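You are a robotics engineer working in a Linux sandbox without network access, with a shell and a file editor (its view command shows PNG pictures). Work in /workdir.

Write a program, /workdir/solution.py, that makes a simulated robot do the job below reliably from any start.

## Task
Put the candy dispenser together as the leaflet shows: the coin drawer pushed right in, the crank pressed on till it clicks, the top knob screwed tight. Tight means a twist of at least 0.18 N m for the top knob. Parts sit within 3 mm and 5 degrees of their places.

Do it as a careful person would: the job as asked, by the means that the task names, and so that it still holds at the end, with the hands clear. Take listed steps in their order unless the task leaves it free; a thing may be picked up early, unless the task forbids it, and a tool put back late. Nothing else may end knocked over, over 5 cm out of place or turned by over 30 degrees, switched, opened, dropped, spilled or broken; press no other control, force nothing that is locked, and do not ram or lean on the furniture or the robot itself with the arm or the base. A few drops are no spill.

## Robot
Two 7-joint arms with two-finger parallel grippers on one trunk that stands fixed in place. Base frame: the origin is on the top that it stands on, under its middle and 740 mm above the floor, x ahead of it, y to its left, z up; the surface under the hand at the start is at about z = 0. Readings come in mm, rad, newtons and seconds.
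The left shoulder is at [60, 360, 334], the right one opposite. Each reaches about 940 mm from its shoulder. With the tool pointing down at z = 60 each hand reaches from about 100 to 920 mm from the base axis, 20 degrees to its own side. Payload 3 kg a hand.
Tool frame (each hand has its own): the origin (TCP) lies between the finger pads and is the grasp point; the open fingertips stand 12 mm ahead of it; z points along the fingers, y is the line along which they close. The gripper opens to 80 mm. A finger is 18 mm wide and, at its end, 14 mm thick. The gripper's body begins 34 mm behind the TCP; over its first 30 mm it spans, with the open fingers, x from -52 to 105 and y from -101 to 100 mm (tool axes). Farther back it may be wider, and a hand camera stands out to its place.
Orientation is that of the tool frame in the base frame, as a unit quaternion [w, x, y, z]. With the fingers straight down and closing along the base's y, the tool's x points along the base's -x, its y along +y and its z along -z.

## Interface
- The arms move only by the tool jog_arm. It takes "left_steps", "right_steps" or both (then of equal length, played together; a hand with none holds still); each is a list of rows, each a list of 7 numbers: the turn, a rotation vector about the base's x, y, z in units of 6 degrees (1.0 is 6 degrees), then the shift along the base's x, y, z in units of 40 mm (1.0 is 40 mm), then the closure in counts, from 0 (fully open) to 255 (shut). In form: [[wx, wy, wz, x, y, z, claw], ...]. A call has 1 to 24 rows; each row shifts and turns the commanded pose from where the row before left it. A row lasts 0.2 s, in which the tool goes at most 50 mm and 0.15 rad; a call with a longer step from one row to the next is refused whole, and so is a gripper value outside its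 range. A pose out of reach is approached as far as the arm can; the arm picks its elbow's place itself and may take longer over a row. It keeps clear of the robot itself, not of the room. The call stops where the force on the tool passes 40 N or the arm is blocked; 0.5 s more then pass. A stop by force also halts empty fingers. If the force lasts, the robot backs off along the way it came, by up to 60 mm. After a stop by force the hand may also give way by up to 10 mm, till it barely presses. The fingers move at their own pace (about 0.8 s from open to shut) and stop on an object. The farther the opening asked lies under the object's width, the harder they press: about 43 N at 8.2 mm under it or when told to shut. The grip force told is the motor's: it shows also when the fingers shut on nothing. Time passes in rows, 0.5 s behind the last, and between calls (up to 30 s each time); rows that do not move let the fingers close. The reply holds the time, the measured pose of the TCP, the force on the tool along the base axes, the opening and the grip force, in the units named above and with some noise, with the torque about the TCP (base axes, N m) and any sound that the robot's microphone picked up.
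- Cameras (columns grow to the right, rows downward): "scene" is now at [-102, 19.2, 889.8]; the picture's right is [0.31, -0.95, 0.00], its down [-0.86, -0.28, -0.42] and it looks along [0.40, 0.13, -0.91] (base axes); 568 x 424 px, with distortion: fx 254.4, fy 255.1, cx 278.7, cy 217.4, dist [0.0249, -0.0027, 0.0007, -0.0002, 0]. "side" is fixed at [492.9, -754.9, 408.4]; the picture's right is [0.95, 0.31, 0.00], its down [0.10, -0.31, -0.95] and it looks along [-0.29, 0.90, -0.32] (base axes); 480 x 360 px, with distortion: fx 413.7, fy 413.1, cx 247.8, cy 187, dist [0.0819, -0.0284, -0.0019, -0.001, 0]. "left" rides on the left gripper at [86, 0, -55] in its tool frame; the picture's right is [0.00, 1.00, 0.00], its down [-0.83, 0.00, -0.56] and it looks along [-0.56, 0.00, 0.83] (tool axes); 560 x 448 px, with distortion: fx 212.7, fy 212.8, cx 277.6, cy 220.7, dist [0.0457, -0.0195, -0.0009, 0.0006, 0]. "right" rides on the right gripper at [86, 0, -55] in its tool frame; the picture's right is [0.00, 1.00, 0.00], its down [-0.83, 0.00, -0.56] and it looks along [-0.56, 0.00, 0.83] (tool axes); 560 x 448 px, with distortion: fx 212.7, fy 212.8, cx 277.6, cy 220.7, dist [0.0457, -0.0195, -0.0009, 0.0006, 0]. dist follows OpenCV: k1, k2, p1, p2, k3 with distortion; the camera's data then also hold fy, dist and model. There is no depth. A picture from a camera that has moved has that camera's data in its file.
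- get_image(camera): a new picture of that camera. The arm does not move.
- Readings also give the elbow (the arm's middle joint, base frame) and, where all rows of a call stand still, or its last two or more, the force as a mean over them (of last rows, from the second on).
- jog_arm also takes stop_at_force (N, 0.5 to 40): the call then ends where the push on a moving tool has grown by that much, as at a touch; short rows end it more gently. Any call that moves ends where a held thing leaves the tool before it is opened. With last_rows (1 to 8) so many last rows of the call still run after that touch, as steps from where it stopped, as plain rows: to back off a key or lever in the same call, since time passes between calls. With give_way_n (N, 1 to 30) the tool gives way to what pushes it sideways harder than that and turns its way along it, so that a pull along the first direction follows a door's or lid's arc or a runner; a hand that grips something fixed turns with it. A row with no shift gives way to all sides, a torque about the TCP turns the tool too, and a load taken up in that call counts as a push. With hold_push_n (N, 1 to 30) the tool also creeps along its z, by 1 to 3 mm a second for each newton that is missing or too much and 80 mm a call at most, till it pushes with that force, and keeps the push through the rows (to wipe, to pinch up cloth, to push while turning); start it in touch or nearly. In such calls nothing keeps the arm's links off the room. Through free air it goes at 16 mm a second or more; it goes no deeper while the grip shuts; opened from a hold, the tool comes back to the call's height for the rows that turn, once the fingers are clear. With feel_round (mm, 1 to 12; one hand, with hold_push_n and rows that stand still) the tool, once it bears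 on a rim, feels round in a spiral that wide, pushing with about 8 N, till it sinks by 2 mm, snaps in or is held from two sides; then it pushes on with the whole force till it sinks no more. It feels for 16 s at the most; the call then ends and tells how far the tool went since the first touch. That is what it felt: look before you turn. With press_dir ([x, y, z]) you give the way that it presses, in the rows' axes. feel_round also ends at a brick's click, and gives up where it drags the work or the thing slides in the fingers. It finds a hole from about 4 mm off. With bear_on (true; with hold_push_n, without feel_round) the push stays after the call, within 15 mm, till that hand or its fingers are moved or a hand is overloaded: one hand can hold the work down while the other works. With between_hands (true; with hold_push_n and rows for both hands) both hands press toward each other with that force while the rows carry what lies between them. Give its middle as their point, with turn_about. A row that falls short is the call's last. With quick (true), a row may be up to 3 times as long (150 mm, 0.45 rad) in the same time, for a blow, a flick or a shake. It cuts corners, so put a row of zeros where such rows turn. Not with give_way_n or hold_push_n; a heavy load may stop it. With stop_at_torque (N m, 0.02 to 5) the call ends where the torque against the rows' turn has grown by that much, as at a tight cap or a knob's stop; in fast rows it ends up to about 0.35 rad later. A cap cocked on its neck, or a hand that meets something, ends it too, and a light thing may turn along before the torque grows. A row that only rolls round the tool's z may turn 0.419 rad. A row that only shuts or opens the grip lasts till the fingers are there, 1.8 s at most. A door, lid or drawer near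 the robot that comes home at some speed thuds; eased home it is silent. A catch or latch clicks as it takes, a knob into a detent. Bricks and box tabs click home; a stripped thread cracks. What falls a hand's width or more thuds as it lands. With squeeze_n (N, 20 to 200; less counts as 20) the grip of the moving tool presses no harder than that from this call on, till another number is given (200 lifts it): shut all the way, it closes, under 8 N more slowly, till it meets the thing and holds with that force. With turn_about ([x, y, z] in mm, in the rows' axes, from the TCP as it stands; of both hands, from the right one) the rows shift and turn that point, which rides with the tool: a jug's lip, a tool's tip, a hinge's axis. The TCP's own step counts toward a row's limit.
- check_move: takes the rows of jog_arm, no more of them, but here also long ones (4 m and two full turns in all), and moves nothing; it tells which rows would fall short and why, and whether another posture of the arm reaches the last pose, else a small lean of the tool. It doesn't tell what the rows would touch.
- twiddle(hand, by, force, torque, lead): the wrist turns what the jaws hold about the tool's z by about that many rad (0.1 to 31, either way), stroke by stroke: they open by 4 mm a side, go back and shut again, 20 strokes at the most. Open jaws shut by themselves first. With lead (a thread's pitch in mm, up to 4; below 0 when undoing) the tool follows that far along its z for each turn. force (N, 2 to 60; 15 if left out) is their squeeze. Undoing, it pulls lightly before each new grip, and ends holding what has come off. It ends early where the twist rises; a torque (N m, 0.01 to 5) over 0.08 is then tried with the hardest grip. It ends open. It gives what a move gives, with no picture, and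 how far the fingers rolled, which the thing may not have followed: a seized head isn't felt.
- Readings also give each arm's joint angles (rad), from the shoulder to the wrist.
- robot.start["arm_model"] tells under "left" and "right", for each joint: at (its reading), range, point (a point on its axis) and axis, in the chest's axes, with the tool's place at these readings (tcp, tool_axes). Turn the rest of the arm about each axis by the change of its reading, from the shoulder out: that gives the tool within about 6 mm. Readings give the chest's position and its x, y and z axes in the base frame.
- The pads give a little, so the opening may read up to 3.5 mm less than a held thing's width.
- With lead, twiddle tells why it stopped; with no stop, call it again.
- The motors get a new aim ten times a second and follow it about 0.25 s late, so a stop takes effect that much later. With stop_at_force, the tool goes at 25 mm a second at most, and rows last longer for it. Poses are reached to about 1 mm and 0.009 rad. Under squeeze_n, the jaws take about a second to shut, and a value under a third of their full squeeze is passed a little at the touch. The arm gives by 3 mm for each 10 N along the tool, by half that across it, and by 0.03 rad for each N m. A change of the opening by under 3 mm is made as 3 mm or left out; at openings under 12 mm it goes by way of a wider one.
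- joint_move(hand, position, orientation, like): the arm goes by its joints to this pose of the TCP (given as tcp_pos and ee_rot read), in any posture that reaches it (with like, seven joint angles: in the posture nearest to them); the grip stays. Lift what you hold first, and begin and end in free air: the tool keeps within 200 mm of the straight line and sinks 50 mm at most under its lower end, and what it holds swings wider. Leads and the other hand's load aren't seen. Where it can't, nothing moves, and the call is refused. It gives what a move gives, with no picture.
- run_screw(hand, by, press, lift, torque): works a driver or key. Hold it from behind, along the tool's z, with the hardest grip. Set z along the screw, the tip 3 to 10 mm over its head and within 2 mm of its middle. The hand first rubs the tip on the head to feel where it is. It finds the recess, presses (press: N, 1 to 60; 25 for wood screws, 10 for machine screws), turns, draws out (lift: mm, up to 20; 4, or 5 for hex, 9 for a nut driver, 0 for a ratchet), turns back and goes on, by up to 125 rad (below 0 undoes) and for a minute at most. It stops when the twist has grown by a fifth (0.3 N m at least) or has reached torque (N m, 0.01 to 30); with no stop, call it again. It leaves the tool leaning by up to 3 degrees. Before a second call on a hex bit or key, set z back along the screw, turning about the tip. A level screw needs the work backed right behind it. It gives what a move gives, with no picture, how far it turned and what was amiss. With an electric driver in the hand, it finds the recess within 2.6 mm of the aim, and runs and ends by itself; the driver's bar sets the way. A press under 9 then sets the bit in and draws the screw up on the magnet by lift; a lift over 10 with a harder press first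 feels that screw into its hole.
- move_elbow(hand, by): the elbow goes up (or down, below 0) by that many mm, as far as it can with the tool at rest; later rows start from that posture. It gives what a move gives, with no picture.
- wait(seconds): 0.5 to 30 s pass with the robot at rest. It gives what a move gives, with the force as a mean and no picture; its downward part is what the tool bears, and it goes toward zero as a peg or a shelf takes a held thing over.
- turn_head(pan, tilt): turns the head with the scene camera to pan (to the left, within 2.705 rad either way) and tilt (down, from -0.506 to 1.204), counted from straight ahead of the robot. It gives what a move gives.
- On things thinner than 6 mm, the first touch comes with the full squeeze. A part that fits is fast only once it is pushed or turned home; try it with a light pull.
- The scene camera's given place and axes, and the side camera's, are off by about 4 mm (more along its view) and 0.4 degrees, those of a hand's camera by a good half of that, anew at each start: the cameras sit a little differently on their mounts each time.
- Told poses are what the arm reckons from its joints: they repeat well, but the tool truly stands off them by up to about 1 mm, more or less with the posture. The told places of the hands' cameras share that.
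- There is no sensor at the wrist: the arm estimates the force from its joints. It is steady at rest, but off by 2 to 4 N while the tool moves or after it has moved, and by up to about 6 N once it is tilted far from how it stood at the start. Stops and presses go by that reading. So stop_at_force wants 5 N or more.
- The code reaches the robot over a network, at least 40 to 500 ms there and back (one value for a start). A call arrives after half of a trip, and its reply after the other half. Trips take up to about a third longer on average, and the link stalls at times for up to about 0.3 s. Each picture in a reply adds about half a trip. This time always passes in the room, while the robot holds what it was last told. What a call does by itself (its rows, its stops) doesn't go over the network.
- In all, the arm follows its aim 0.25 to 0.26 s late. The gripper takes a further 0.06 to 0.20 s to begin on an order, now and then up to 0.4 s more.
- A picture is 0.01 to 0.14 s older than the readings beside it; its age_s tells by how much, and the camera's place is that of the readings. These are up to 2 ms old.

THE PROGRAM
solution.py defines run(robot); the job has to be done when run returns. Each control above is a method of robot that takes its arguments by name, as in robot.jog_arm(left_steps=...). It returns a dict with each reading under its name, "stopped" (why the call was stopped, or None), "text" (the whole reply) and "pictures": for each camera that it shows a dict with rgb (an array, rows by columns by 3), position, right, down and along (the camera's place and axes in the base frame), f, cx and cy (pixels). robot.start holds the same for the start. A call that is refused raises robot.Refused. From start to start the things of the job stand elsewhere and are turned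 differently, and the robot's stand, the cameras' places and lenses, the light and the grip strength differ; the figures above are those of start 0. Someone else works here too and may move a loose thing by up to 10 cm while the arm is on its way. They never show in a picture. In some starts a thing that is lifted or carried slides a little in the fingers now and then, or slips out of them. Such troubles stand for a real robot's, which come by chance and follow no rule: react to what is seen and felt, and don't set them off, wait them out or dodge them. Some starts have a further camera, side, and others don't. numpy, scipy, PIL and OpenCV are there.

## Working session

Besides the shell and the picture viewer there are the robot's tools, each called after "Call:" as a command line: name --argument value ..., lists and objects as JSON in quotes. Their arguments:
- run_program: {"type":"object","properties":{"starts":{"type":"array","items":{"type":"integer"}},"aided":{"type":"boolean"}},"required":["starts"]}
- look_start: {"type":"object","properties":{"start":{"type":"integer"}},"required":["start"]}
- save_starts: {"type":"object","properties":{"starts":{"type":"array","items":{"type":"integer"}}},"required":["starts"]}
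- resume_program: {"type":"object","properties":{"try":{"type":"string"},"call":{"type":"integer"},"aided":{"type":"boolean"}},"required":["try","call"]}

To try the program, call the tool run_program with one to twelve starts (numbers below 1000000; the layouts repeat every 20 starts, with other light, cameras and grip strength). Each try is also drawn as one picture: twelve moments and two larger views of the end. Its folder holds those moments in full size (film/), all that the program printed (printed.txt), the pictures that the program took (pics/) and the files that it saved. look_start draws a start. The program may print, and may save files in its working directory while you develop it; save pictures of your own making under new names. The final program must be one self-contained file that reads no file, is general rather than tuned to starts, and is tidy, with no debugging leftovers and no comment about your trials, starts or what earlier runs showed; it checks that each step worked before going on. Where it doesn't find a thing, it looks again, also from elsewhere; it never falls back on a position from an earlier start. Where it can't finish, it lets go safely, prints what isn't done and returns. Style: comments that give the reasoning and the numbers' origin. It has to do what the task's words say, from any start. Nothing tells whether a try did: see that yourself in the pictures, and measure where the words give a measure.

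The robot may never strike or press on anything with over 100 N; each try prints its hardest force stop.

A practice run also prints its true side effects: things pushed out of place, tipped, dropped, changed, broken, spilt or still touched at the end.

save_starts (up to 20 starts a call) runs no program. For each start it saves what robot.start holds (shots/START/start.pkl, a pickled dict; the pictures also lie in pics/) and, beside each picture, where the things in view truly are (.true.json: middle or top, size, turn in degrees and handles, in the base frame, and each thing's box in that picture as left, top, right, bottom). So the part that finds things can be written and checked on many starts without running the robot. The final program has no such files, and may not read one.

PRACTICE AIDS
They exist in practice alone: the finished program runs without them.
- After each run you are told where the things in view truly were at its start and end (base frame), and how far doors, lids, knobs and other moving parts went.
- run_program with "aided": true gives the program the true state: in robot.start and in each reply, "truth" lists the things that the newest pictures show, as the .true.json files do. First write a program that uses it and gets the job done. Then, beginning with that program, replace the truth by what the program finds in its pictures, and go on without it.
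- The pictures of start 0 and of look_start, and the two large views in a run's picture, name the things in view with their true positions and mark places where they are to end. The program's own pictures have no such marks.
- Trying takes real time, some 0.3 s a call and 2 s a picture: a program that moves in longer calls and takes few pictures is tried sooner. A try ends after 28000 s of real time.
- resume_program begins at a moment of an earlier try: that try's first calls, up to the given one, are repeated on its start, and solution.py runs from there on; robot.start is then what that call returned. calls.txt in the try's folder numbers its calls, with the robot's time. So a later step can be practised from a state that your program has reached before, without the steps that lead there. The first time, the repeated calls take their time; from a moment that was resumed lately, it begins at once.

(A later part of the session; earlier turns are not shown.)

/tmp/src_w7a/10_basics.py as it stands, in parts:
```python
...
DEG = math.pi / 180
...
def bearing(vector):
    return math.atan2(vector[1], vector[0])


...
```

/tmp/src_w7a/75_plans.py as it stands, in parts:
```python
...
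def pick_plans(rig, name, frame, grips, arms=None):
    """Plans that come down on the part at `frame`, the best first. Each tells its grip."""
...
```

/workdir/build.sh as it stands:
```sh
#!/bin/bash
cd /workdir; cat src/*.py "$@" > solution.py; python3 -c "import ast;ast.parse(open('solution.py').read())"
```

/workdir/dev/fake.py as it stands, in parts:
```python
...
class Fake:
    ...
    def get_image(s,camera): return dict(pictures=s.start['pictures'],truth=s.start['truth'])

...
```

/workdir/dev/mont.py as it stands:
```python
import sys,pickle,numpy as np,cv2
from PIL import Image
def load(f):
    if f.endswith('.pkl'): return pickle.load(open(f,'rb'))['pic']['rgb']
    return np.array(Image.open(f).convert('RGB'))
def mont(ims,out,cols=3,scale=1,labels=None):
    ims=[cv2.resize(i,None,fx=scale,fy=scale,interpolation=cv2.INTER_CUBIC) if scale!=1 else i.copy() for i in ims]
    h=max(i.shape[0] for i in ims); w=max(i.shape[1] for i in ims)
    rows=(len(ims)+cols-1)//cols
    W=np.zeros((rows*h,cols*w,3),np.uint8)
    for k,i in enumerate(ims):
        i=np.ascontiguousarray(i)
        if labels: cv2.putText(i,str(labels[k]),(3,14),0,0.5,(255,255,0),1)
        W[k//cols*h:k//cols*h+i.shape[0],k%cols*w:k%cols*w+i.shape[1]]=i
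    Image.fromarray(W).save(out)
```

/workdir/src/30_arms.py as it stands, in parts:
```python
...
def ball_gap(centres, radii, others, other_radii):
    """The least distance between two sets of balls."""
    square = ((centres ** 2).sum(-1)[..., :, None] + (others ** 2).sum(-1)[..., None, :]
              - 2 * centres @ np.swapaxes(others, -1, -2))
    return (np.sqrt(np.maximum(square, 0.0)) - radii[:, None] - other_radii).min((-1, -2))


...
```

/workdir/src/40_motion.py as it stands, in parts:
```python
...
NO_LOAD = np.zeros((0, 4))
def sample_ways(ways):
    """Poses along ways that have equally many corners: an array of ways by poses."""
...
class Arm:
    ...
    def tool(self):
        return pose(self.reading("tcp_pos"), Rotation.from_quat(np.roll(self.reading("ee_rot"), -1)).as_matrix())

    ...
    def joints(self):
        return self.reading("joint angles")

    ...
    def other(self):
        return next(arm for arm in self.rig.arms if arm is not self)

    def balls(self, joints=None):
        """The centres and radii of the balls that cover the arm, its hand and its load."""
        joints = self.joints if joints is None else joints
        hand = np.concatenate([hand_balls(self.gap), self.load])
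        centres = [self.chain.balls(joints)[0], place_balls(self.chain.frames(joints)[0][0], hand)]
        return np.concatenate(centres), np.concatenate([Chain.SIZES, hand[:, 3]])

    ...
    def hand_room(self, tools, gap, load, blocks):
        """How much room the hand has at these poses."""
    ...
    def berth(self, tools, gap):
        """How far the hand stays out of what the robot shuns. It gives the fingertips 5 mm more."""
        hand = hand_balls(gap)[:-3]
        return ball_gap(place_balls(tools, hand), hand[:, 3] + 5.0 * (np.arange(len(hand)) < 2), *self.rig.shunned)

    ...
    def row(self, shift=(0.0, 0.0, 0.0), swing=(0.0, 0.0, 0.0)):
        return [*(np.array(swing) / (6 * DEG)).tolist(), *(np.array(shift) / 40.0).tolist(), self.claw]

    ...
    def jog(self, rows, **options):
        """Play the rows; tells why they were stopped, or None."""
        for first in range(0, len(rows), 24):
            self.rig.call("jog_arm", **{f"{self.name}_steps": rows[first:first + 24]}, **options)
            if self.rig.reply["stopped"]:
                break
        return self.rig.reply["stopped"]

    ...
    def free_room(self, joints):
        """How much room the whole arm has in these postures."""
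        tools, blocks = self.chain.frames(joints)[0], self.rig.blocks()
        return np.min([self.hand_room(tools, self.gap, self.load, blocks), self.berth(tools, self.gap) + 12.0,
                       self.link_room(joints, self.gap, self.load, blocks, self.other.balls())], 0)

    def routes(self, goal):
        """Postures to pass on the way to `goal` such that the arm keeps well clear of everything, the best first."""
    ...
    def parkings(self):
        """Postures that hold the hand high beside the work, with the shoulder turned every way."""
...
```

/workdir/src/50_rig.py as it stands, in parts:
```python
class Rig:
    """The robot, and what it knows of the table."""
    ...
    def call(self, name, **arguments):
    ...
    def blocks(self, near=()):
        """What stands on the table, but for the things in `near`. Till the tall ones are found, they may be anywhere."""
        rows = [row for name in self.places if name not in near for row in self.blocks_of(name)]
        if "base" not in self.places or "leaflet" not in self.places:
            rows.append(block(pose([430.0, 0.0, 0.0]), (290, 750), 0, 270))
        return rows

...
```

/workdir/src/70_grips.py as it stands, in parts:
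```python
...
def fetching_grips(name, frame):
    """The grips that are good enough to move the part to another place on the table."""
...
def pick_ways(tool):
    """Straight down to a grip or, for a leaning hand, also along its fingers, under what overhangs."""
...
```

```bash
cd /workdir && grep -h "in hand" runs/034*/printed.txt | sed 's/array//g' | cut -c1-220
```

```text
 324/ 70 v27 in hand crank 45.40 (0.5, 57, ([-0.9,  0.1, -0. ]), ([-0.2,  0.5,  0.1])) (0.63, 56, ([ 1.7,  0.1, -2.1]), ([-0.5,  6.9,  0.2])) | true-est [ 1.8  0.  -1.1] yaw -0
 391/ 74 v31 in hand wheel 19.80 (0.7, 138, ([ 0.9, -0. ,  1.1]), ([ 0. , -0.8,  0. ])) (0.78, 140, ([0.8, 0.3, 1.2]), ([-2.7, -0.6,  3.2])) | true-est [-0.  -0.6 -0.3] yaw -5
 448/ 77 v36 in hand guard 21.20 (0.79, 155, ([-0.9, -0.1,  0.5]), ([-0. ,  0.8, -0. ])) (0.81, 154, ([-1. , -0.3,  0.4]), ([-0.5,  1.2, -0.3])) | true-est [0.6 0.7 0.1] yaw 0
 505/ 80 v41 in hand gasket 6.60 (0.74, 125, ([1.7, 0.2, 1.2]), ([-0. , -0.4, -0.4])) (0.83, 126, ([2.1, 0.3, 1.4]), ([-0.1, -1.1, -0.1])) | true-est [-2.1  0.4  0.8]
 511/ 80 v42 in hand gasket 6.60 (0.72, 127, ([0.1, 0.1, 0.3]), ([-0. , -0.6, -0. ])) (0.74, 126, ([0.9, 0.3, 0. ]), ([ 0.2, -0.8,  0.6])) | true-est [ 0.4 -0.1  0.8]
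 592/ 80 v47 in hand crank 45.10 (0.63, 52, ([-0.9,  0. , -0.3]), ([-0. ,  0.2,  0. ])) (0.74, 56, ([-3.9, -0.8,  3.5]), ([-0.1, -7.4,  0.9])) | true-est [ 0.1  0.5 -0.2] yaw -0
 661/ 83 v51 in hand wheel 20.90 (0.76, 130, ([ 0.4, -0. , -0.7]), ([ 0. , -1. , -0.1])) (0.76, 129, ([ 0.5, -0.1, -0.6]), ([-0.1, -1.4, -0.2])) | true-est [ 0.9 -0.7 -0.3] yaw -0
 719/ 87 v56 in hand guard 20.20 (0.72, 145, ([-1. , -0.1, -0.2]), ([ 0.2,  1. , -0.1])) (0.8, 143, ([-1.1,  0. , -0.3]), ([ 1. ,  1.3, -0.5])) | true-est [ 0.8 -1.1 -0.3] yaw 1
 774/ 91 v61 in hand gasket 6.20 (0.89, 122, ([ 2.2, -0.2,  0.4]), ([ 0. , -0.1, -0.3])) (0.93, 122, ([ 1.8, -0.5,  1.3]), ([-0.7, -0.4, -0.6])) | true-est [ 0.6 -1.6  1.8]
 780/ 92 v62 in hand gasket 6.20 (0.79, 121, ([-0.1, -0.1,  0. ]), ([-0. , -0.1, -0.1])) (0.8, 121, ([-0.8, -0.2,  0.3]), ([-0.2,  0. , -0.7])) | true-est [0.7 0.4 0.4]
 829/ 94 v67 in hand globe 67.10 (0.44, 362, ([ 1.1, -0.1, -0.3]), ([-0.2, -0.6, -0. ])) (0.44, 359, ([-0.6, -0.3, -0.2]), ([-0.3,  0.5,  0. ])) | true-est [-0.2  0.1  0.5]
 834/ 95 v68 in hand globe 67.10 (0.44, 361, ([-0.3, -0. ,  0.2]), ([-0.1,  0.2, -0. ])) (0.46, 360, ([-1.7, -0.2,  0.2]), ([-0.3,  1.1, -0. ])) | true-est [-0.1  1.   0. ]
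 877/ 97 v73 in hand ring 6.00 (0.4, 107, ([-0. , -0.1,  0.4]), ([-0.2, -0.1,  0. ])) (0.42, 106, ([ 0.1, -0.4,  0.3]), ([-0.4,  0.1, -0. ])) | true-est [-1.  -1.1  0.2]
 882/ 98 v74 in hand ring 6.00 (0.41, 107, ([-0. , -0.1,  0.1]), ([-0.1, -0. ,  0. ])) (0.46, 106, ([ 0.3, -0.5, -0.4]), ([ 0. ,  0.3, -0. ])) | true-est [-0.4 -0.7  0.3]
 919/100 v79 in hand dome 28.60 (0.92, 102, ([-1.4,  0. ,  0.5]), ([0.1, 0.2, 0. ])) (0.93, 102, ([-1.5,  0. ,  0.5]), ([ 0.2,  0.4, -0. ])) | true-est [-0.8 -1.1  0. ]
 476/ 87 v33 in hand crank 45.20 (0.48, 52, ([-1. ,  0. ,  1.1]), ([ 0.1, -0.6, -0.1])) (0.63, 56, ([-0.1,  0.9,  0.1]), ([-0.2, -9.4,  0.4])) | true-est [-0.1  0.1 -1.3] yaw -0
 541/ 90 v37 in hand wheel 20.90 (0.86, 131, ([ 0.5,  0. , -0.8]), ([ 0.2, -0.5, -0.1])) (0.85, 131, ([ 0.6,  0.1, -0.8]), ([ 0.4, -0.7, -0.1])) | true-est [-0.6 -1.  -0.2] yaw 0
 601/ 94 v42 in hand guard 20.10 (0.73, 145, ([-0.8,  0. , -0.4]), ([ 0.3,  1.2, -0.2])) (0.8, 146, ([-1. , -0. , -0.5]), ([ 1.3,  1.8, -1.3])) | true-est [-0.2 -0.6 -0.5] yaw 2
 653/ 97 v47 in hand gasket 5.30 (0.93, 124, ([1.5, 0.2, 1.7]), ([-0.3,  0.1,  0. ])) (0.93, 123, ([1.2, 0.4, 1.9]), ([-0.1,  0.2,  0.3])) | true-est [-0.2 -2.2  0.2]
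 659/ 97 v48 in hand gasket 5.30 (0.88, 123, ([ 0.1,  0.1, -0.1]), ([-0.,  0., -0.])) (0.9, 123, ([-0.3,  0.1, -0.1]), ([-0.1,  0.1,  0.3])) | true-est [-0.   0.3  0.2]
 706/100 v53 in hand globe 66.90 (0.42, 361, ([ 0.6,  0. , -0.1]), ([-0.1, -0.8, -0. ])) (0.42, 361, ([ 0.6,  0. , -0.1]), ([-0.1, -0.8, -0. ])) | true-est [-0.1  0.8  0.4]
 711/100 v54 in hand globe 66.90 (0.41, 362, ([-0.1,  0. , -0. ]), ([0. , 0.1, 0. ])) (0.42, 361, ([-0.2,  0. ,  0. ]), ([ 0. ,  0.2, -0. ])) | true-est [0.6 0.5 0.3]
 757/103 v59 in hand ring 6.50 (0.79, 107, ([ 0.8, -0. ,  0.3]), ([-0.2, -0.7, -0.1])) (0.79, 107, ([ 0.6, -0. ,  0.5]), ([-0.3, -0.7, -0.4])) | true-est [ 0.1 -0.1  0.2]
 762/103 v60 in hand ring 6.50 (0.7, 107, ([ 0.1, -0. ,  0. ]), ([-0.1,  0. , -0. ])) (0.69, 107, ([-0.2, -0. ,  0.1]), ([-0.1,  0. , -0.4])) | true-est [ 1.  -0.6  0.2]
 807/107 v65 in hand dome 26.60 (0.76, 98, ([-1.1, -0.1,  0.4]), ([ 0., -0.,  0.])) (0.76, 98, ([-1.2, -0.1,  0.4]), ([-0. ,  0.1,  0. ])) | true-est [ 0.3 -1.3 -0.3]
 902/118 v72 in hand knob 26.60 (0.61, 66, ([ 0.1, -0.1, -0.6]), ([ 0. , -0.6,  0. ])) (0.63, 65, ([ 0.1, -0.3, -0.6]), ([-0.6, -0.8, -0. ])) | true-est [-0.  -0.6  0.1]
```

```bash
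cd /workdir && cat > /tmp/p.py <<'E'

def rel(robot,rig,a,tag):
    r=robot.get_image(camera=a.name); t=[t for t in r['truth'] if 'dispenser globe' in t['name']]
    print(tag,'t',rig.reply['clock'],'gap',a.gap,'grip',rig.reply[a.name+'_grip_force'],'F',a.force,(np.array(t[0]['centre'])-a.tool[:3,3]).round(1) if t else None,t[0].get('tilt') if t else None,t[0].get('foot_top_z') if t else None,rig.reply['stopped'])
def run(robot):
    rig=Rig(robot); a=rig.arms[0]; a.claw=255.
    rel(robot,rig,a,'start')
    for k in range(3):
        rig.call('wait',seconds=3); rel(robot,rig,a,'wait')
    for k in range(8):
        s=(-1)**k
        a.jog([a.row([0,s*30,0])]*4); rel(robot,rig,a,'move')
        if a.gap<50: return
    for k in range(4):
        a.jog([a.row([0,0,45]),a.row([0,0,45]),a.row([0,0,-45]),a.row([0,0,-45]),a.row([45,0,0]),a.row([-45,0,0])]*3); rel(robot,rig,a,'shake')
        if a.gap<50: return
E
./build.sh /tmp/p.py
```

```text
(no output)
```

Call:
resume_program --try "034_start104" --call 280 --aided true

```text
start 104: the program ran to its end; ended at 560 s after 11 calls; force stops 0; side effects: gum globe on the floor; picture: runs/035_start104/film.png
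truly, at the start (base frame, mm): candy dispenser base middle [160.0, -149.0, 134.0], turned 34.0 degrees; dispensing wheel middle [238.0, 32.0, 11.0], turned 132.0 degrees; guard plate middle [354.0, -512.0, 9.0], turned 179.0 degrees; globe gasket middle [210.0, -329.0, 5.0], turned 95.0 degrees; dispenser globe middle [459.0, 7.0, 53.0], turned 1.0 degrees; top ring middle [398.0, -381.0, 6.0], turned 2.0 degrees; dispenser dome middle [497.0, 208.0, 14.0], turned 88.0 degrees; coin drawer middle [177.0, 244.0, 11.0], turned 37.0 degrees; dispenser crank middle [167.0, -604.0, 9.0], turned 148.0 degrees; top knob middle [109.0, -455.0, 13.0], turned -147.0 degrees; leaflet middle [594.0, -420.0, 133.0], turned -90.0 degrees
truly, at the end (base frame, mm): candy dispenser base middle [154.0, -148.0, 134.0], turned 93.0 degrees; dispensing wheel middle [151.0, -148.0, 111.0], turned 91.0 degrees; guard plate middle [151.0, -148.0, 131.0], turned -28.0 degrees; globe gasket middle [151.0, -150.0, 127.0], turned 72.0 degrees; dispenser globe middle [1334.0, -627.0, -656.0], turned 13.0 degrees; top ring middle [398.0, -381.0, 6.0], turned 2.0 degrees; dispenser dome middle [497.0, 208.0, 14.0], turned 88.0 degrees; coin drawer middle [194.0, -146.0, 20.0], turned 93.0 degrees; dispenser crank middle [224.0, -145.0, 72.0], turned 93.0 degrees; top knob middle [109.0, -455.0, 13.0], turned -147.0 degrees
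start t 543.8 gap 66.4 grip 30.0 F [-0.9  1.8 -0.8] [  0.8   0.3 -58.7] 0 [334.0, 440.0] None
wait t 547.9 gap 66.4 grip 30.3 F [-0.9  1.8 -0.8] [  0.7   0.3 -58.7] 0 [334.0, 440.0] None
wait t 552.0 gap 66.4 grip 29.8 F [-0.9  1.7 -0.8] [  0.7   0.3 -58.7] 0 [334.0, 440.0] None
wait t 556.1 gap 66.4 grip 30.3 F [-0.9  1.7 -0.7] [  0.7   0.3 -58.7] 0 [334.0, 440.0] None
move t 558.1 gap 56.6 grip 0.1 F [-0.4  3.1 -0.9] [  89.4  -77.8 -371.3] 111 [-24.0, 174.0] None
move t 559.1 gap 0.0 grip 21.7 F [-0.7  2.5 -0.9] [  751.6  -636.3 -1111.4] 153 [-751.0, -579.0] stopped in row 1 (left hand): the held thing left the tool; the commanded pose is now the measured one
```

```bash
cd /workdir && awk '$1>=684 && $1<=702' runs/034_start120/full.txt | cut -c1-170; awk '$2>690 && $2<702' runs/034_start120/calls.txt
cat > /tmp/p.py <<'E'

def rel(robot,rig,a,tag):
    r=robot.get_image(camera=a.name); t=[t for t in r['truth'] if 'dispenser globe' in t['name']]
    print(tag,'t',rig.reply['clock'],'gap',a.gap,'grip',rig.reply[a.name+'_grip_force'],'F',a.force,(np.array(t[0]['centre'])-a.tool[:3,3]).round(1) if t else None,t[0].get('tilt') if t else None,t[0].get('foot_top_z') if t else None,rig.reply['stopped'])
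def run(robot):
    rig=Rig(robot); a=[a for a in rig.arms if 64<a.gap<70][0]; a.claw=255.
    rel(robot,rig,a,'start')
    for k in range(20):
        s=(-1)**(k//4)
        a.jog([a.row([0,s*7,0])]*4); rel(robot,rig,a,'slow')
        if a.gap<60: return
    for k in range(6):
        s=(-1)**k
        a.jog([a.row([0,s*30,0])]*4); rel(robot,rig,a,'move')
        if a.gap<60: return
    for k in range(3):
        a.jog([a.row([0,0,45]),a.row([0,0,45]),a.row([0,0,-45]),a.row([0,0,-45]),a.row([45,0,0]),a.row([-45,0,0])]*3); rel(robot,rig,a,'shake')
        if a.gap<60: return
E
./build.sh /tmp/p.py
```

```text
685.4 v49 jog_arm left 3 rows d=[ 0.4 -0.1 -0.2] claw 0  | pos [437.6, 306.1, 332.2] F [-0.2, -1.8, 1.1] M [0.32, -0.09, 0.05] gap 79.4 | 
687.8 v50 jog_arm left 6 rows d=[   0.4   -0.1 -155.5] claw 0  | pos [438.4, 305.9, 176.9] F [-0.6, -0.4, 1.1] M [0.05, -0.13, -0.04] gap 79.4 | 
690.1 v51 jog_arm left 5 rows d=[  0.6   0.7 -39.2] claw 0  | pos [439.0, 306.3, 137.2] F [1.3, -0.6, -1.0] M [0.12, 0.05, -0.06] gap 79.4 | 
693.3 v51 jog_arm left 12 rows d=[ -0.    0.3 -25.5] claw 0 {'stop_at_force': 8.0} | pos [439.4, 306.7, 112.0] F [-0.2, -0.3, 0.8] M [-0.09, 0.04, 0.05] gap 79.4 | 
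695.1 v51 jog_arm left 1 rows d=[0. 0. 0.] claw 255  | pos [439.3, 307.0, 112.0] F [0.4, -1.5, 1.6] M [0.08, 0.06, -0.13] gap 66.9 | 
699.0 v51 jog_arm left 16 rows d=[ -1.7  -0.9 334. ] claw 255  | pos [436.7, 305.7, 445.6] F [0.1, -0.3, -2.1] M [0.02, -0.02, -0.12] gap 66.9 | 
701.2 v51 joint_move left   | pos [449.5, 29.3, 446.7] F [0.6, -0.3, -2.0] M [0.01, 0.05, -0.1] gap 66.9 | 
342 690.1 s jog_arm
343 693.3 s jog_arm
344 695.1 s jog_arm
345 699.0 s jog_arm
346 701.2 s joint_move
347 701.5 s check_move
```

Call:
resume_program --try "034_start104" --call 280 --aided true

```text
start 104: the program ran to its end; ended at 614 s after 59 calls; force stops 0; side effects: gum globe is still touched; picture: runs/036_start104/film.png
truly, at the start (base frame, mm): candy dispenser base middle [160.0, -149.0, 134.0], turned 34.0 degrees; dispensing wheel middle [238.0, 32.0, 11.0], turned 132.0 degrees; guard plate middle [354.0, -512.0, 9.0], turned 179.0 degrees; globe gasket middle [210.0, -329.0, 5.0], turned 95.0 degrees; dispenser globe middle [459.0, 7.0, 53.0], turned 1.0 degrees; top ring middle [398.0, -381.0, 6.0], turned 2.0 degrees; dispenser dome middle [497.0, 208.0, 14.0], turned 88.0 degrees; coin drawer middle [177.0, 244.0, 11.0], turned 37.0 degrees; dispenser crank middle [167.0, -604.0, 9.0], turned 148.0 degrees; top knob middle [109.0, -455.0, 13.0], turned -147.0 degrees; leaflet middle [594.0, -420.0, 133.0], turned -90.0 degrees
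truly, at the end (base frame, mm): candy dispenser base middle [154.0, -148.0, 134.0], turned 93.0 degrees; dispensing wheel middle [151.0, -148.0, 111.0], turned 91.0 degrees; guard plate middle [151.0, -148.0, 131.0], turned -28.0 degrees; globe gasket middle [151.0, -150.0, 127.0], turned 72.0 degrees; dispenser globe middle [458.0, 116.0, 387.0], turned 1.0 degrees; top ring middle [398.0, -381.0, 6.0], turned 2.0 degrees; dispenser dome middle [497.0, 208.0, 14.0], turned 88.0 degrees; coin drawer middle [194.0, -146.0, 20.0], turned 93.0 degrees; dispenser crank middle [224.0, -145.0, 72.0], turned 93.0 degrees; top knob middle [109.0, -455.0, 13.0], turned -147.0 degrees
6 gap 66.4 grip 29.4 F [-1.1  0.1 -1.2] [  0.2  -0.5 -58.9] 0 [334.0, 440.0] None
slow t 551.6 gap 66.4 grip 30.3 F [-0.8  1.4 -2.8] [  0.7  -0.2 -58.7] 0 [334.0, 440.0] None
slow t 553.5 gap 66.4 grip 30.4 F [-1.2  2.3 -3.7] [  0.4   0.7 -58.5] 0 [334.0, 440.0] None
slow t 555.4 gap 66.4 grip 29.7 F [-0.9  2.6 -3. ] [  0.8   0.7 -59.2] 0 [335.0, 440.0] None
slow t 557.4 gap 66.4 grip 30.2 F [-0.8  1.9 -2.5] [  0.9   0.  -58.5] 0 [335.0, 440.0] None
slow t 559.4 gap 66.4 grip 29.5 F [-1.9  0.3 -2.5] [  0.6   0.3 -58.5] 0 [334.0, 440.0] None
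slow t 561.3 gap 66.4 grip 30.5 F [-2.   1.8 -2.6] [  0.2   0.  -59. ] 0 [334.0, 440.0] None
slow t 563.3 gap 66.4 grip 29.8 F [-2.   0.2 -0.3] [  0.    0.  -59.2] 0 [335.0, 440.0] None
slow t 565.2 gap 66.4 grip 30.1 F [-0.4  0.3 -1.7] [  0.2   0.4 -58.9] 0 [334.0, 440.0] None
slow t 567.2 gap 66.4 grip 29.7 F [-0.7  1.4 -2.8] [  0.1  -0.6 -59.4] 0 [334.0, 440.0] None
slow t 569.1 gap 66.4 grip 29.7 F [-2.1  2.5 -3.3] [  0.4   0.5 -59.2] 0 [335.0, 440.0] None
slow t 571.0 gap 66.4 grip 29.5 F [-1.2  1.  -4.3] [  0.7   0.3 -58.5] 0 [334.0, 440.0] None
slow t 572.9 gap 66.4 grip 29.4 F [-1.9  1.5 -2.9] [  0.2   0.6 -58.9] 0 [335.0, 440.0] None
slow t 575.0 gap 66.4 grip 29.6 F [-0.2  1.8 -1.1] [  1.   0. -59.] 0 [334.0, 440.0] None
slow t 576.9 gap 66.4 grip 30.1 F [-0.1  1.3 -0.1] [  0.8   0.1 -58.9] 0 [334.0, 440.0] None
slow t 578.9 gap 66.4 grip 29.7 F [-0.8  1.3  0. ] [ -0.2   0.  -58.7] 0 [334.0, 440.0] None
slow t 580.9 gap 66.4 grip 29.9 F [-2.4  1.1  0. ] [  0.1   0.3 -57.7] 0 [335.0, 440.0] None
slow t 582.9 gap 66.4 grip 30.0 F [-1.3  1.5 -2.1] [  0.6   0.  -58.9] 0 [334.0, 440.0] None
move t 584.8 gap 66.4 grip 30.5 F [ 0.2  2.4 -1.4] [  0.7   0.  -59.5] 0 [335.0, 440.0] None
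move t 587.5 gap 66.4 grip 29.7 F [-0.9  1.5 -1.7] [  0.1   0.  -58.2] 0 [335.0, 440.0] None
move t 590.2 gap 66.4 grip 30.0 F [-0.3  0.7 -2.9] [ -0.2  -0.3 -58.7] 0 [334.0, 440.0] None
move t 592.8 gap 66.4 grip 30.3 F [ 0.1  2.4 -1.6] [ -0.1   0.2 -58.3] 0 [335.0, 440.0] None
move t 595.6 gap 66.4 grip 29.9 F [-2.6  1.9 -1.3] [ -0.3   0.7 -58.5] 0 [335.0, 440.0] None
move t 598.3 gap 66.4 grip 29.4 F [-0.5  0.1 -3.3] [  0.5   0.1 -59.7] 0 [335.0, 440.0] None
shake t 603.1 gap 66.4 grip 30.1 F [-2.1  0.7 -1. ] [  0.8   0.  -58.7] 0 [334.0, 440.0] None
shake t 608.6 gap 66.4 grip 29.7 F [ 0.4  0.  -1.6] [  0.2   0.2 -58.7] 0 [334.0, 440.0] None
shake t 613.5 gap 66.4 grip 29.8 F [-0.5  2.1 -1.6] [  0.    0.4 -58.9] 0 [334.0, 440.0] None
```

```bash
cd /workdir
cat > dev/dump.py <<'E'
exec(open('/workdir/dev/vis.py').read())
import time
def log(*a,**k): print(*a)
class Stub:
    class Refused(Exception): pass
def load(f):
    d=pickle.load(open('/workdir/runs/'+f+'.pkl','rb')); r=Stub(); r.start=d['start']; g=Rig(r); g.reply=d['reply']
    for k in('places','built','missing','table','setbacks'): setattr(g,k,d[k])
    for a,m in zip(g.arms,d['arms']): a.__dict__.update(m)
    return g,d['plan']
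E
cat > /tmp/c.py <<'E'
exec(open('/workdir/dev/dump.py').read())
for f in ('034_start117/d01','034_start119/d01'):
    g,_=load(f); F=g.places['crank']; print(f,F[:3,3],bearing(F[:3,0])/DEG,{k:v[:2,3].round() for k,v in g.places.items()})
    a=g.arms[0]
    for gr in fetching_grips('crank',F):
        w=pick_ways(F@gr.tool); P=sample_ways(w); t=F@gr.tool
        hr=a.hand_room(P,gr.opening,NO_LOAD,g.blocks(('crank',))).min(1); be=a.berth(P,gr.opening).min(1)
        if ((hr>-8)&(be>-10)).any(): print(gr.width,t[:3,3],round(bearing(t[:3,0])/DEG),round(math.asin(t[2,0])/DEG),hr,be,[(p.arm.name,round(p.cost,1)) for p in pick_plans(g,'crank',F,[gr])][:3])
for f in ('034_start118/d21','034_start120/d08'):
    g,(n,way,path)=load(f); a=[x for x in g.arms if x.name==n][0]
    print(f,a.joints,a.other.joints,path[0],'room here',a.free_room(a.joints[None]),'goal',a.free_room(path[:1]),len(a.routes(path[0])),a.other.aloft,a.other.tool[:3,3],a.tool[:3,3])
    swept=[a.balls(j) for j in path]; C=np.array([b[0] for b in swept]); R=swept[0][1]
    print(' other',ball_gap(C,R,*a.other.balls()).min(),[(round(ball_gap(C,R,*a.other.balls(j)).min()),len(a.other.routes(j))) for j in a.other.parkings()])
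E
OMP_NUM_THREADS=1 python3 /tmp/c.py; grep -n "barred\|SETBACK\|check" runs/034_start118/printed.txt | cut -c1-250 | head -12;  grep -n "barred\|SETBACK\|check" runs/034_start120/printed.txt | cut -c1-330 | head -12
```

```text
034_start117/d01 [ 147.64 -263.04   11.7 ] -50.00000000000001 {'base': array([484.,  99.]), 'leaflet': array([ 585., -213.]), 'dome': array([318., 426.]), 'guard': array([ 306., -324.]), 'wheel': array([249., -78.]), 'gasket': array([261.,  66.]), 'ring': array([ 393., -123.]), 'globe': array([453., 267.]), 'knob': array([ 264., -192.]), 'crank': array([ 148., -263.])}
13.0 [ 175.64 -266.85   15.31] 40 -14 [-1.36] [2.15] []
13.0 [ 175.64 -266.85   16.36] -140 42 [-0.2 -0.2] [2.85 2.85] []
034_start119/d01 [  82.45 -197.78   11.7 ] -109.99999999999999 {'base': array([177., 135.]), 'leaflet': array([ 573., -108.]), 'dome': array([327., 441.]), 'guard': array([ 390., -144.]), 'wheel': array([183., 297.]), 'gasket': array([249., -48.]), 'ring': array([387., 117.]), 'knob': array([132., -90.]), 'crank': array([  82., -198.]), 'globe': array([ 380., -330.])}
46.0 [  75.3  -217.43   16.36] -110 42 [13.08 13.08] [-2.37 -2.37] []
46.0 [  75.3  -217.43   15.31] 70 -14 [5.51] [-2.72] []
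034_start118/d21 [ 1.26 -0.27 -0.39  2.34 -0.11  1.04 -0.9 ] [ 0.14 -0.88 -0.67  2.27 -0.5   1.62  0.51] [ 1.18  0.01  0.32  2.06 -0.    1.07  0.45] room here [34.65] goal [-19.85] 27 True [ 290.1 -639.9  469.7] [366.6   8.6 332.3]
 other -27.511527002913525 [(-80, 62), (-55, 65), (-26, 63), (-19, 61), (-23, 59), (-22, 60), (-27, 63), (-78, 11), (-79, 10)]
034_start120/d08 [ 0.09 -0.31  0.67  2.33  0.21  1.06 -0.18] [-0.17 -0.74 -0.5   2.29 -0.33  1.52  0.33] [-0.04  0.46  1.73  2.1  -0.5   1.17 -0.44] room here [33.49] goal [-3.64] 3 True [ 291.  -639.1  470.2] [386.3  26.8 331.8]
 other -10.17993496409035 [(-73, 66), (-88, 69), (-46, 64), (-11, 63), (-13, 59), (-9, 59), (-13, 62), (-59, 11), (-80, 10)]
28: 131/ 48 v10 SETBACK the base is not where it was [d01]
37: 208/ 52 v15 SETBACK the base is not where it was [d02]
51: 303/ 56 v23 SETBACK it did not go into its slot [d03]
53: 310/ 56 v24 SETBACK the base is not where it was [d04]
62: 372/ 60 v29 SETBACK the base is not where it was [d05]
85: 515/ 71 v42 SETBACK no arm can get there [d06]
86: 515/ 71 v42 SETBACK no arm can get there [d07]
137: 814/ 93 v65 SETBACK the right hand did not get where it was sent [d08]
166: 936/101 v80 barred left [ 102.  -189.    20.3] [ 1.6  0.  -0.1  2.1  0.   1.1 -0.9] [d09]
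167: 936/101 v80 barred left [ 102.  -189.    20.3] [ 0.7  0.   0.8  2.1 -0.   1.1 -0.9] [d10]
168: 936/101 v80 barred left [ 102.  -189.    20.3] [ 0.   0.5  1.6  2.  -0.5  1.2 -0.5] [d11]
169: 936/101 v80 barred left [ 102.  -189.    20.3] [ 1.5  0.  -0.   2.1  0.   1.1  0.2] [d12]
48: 315/ 61 v23    > check right [313.9  63.8  72. ] head -29 lean 60 [ 1.6  0.1 -0.1  2.1 -0.9  1.6 -0.9] right hand would fall short: row 2, 3, 4 (row 2: the arm would meet the other arm; short by 187.0 mm and 0.0 rad; another posture of the arm reaches the last pose)
49: 315/ 61 v23 barred right [313.9  63.8  72. ] [ 1.6  0.1 -0.1  2.1 -0.9  1.6 -0.9] [d01]
50: 317/ 62 v23    > check right [313.9  63.8  72. ] head -29 lean 60 [ 1.   0.1  0.5  2.1 -0.9  1.6 -0.8] right hand would fall short: row 2, 3, 4 (row 2: the arm would meet the other arm; short by 189.0 mm and 0.0 rad; another posture of the arm reaches the last pose)
51: 317/ 62 v23 barred right [313.9  63.8  72. ] [ 1.   0.1  0.5  2.1 -0.9  1.6 -0.9] [d02]
52: 317/ 62 v23 SETBACK no arm can get there [d03]
53: 319/ 62 v23    > check right [313.9  63.8  72. ] head -29 lean 60 [ 0.7  0.1  0.8  2.1 -1.   1.6 -0.8] right hand would fall short: row 2, 3, 4 (row 2: the arm would meet the other arm; short by 192.0 mm and 0.0 rad; another posture of the arm reaches the last pose)
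54: 319/ 62 v23 barred right [313.9  63.8  72. ] [ 0.6  0.1  0.9  2.1 -1.   1.6 -0.8] [d04]
55: 319/ 62 v23 SETBACK no arm can get there [d05]
129: 773/105 v61 barred left [384.  570.   28.8] [ 1.5  0.8 -2.2  2.5  0.7  1.3  1.7] [d06]
130: 773/105 v61 barred left [384.  570.   28.8] [ 1.5  0.8 -2.2  2.5  0.6  1.3  0.7] [d07]
141: 824/108 v66 barred left [  69.  -171.    20.3] [-0.   0.5  1.7  2.1 -0.5  1.2 -0.4] [d08]
142: 824/108 v66 barred left [  69.  -171.    20.3] [-0.   0.5  1.7  2.1 -0.5  1.2 -0.2] [d09]
```

```bash
cd /workdir && wc -l src/*.py && cat build.sh
```

```text
   102 src/10_basics.py
   364 src/20_edges.py
   163 src/25_shapes.py
   193 src/27_finding.py
   157 src/30_arms.py
   375 src/40_motion.py
   106 src/50_rig.py
   153 src/60_survey.py
   137 src/70_grips.py
   109 src/75_plans.py
   111 src/77_station.py
   167 src/80_steps.py
   137 src/85_front.py
    88 src/87_stack.py
    75 src/90_run.py
  2437 total
#!/bin/bash
cd /workdir; cat src/*.py "$@" > solution.py; python3 -c "import ast;ast.parse(open('solution.py').read())"
```

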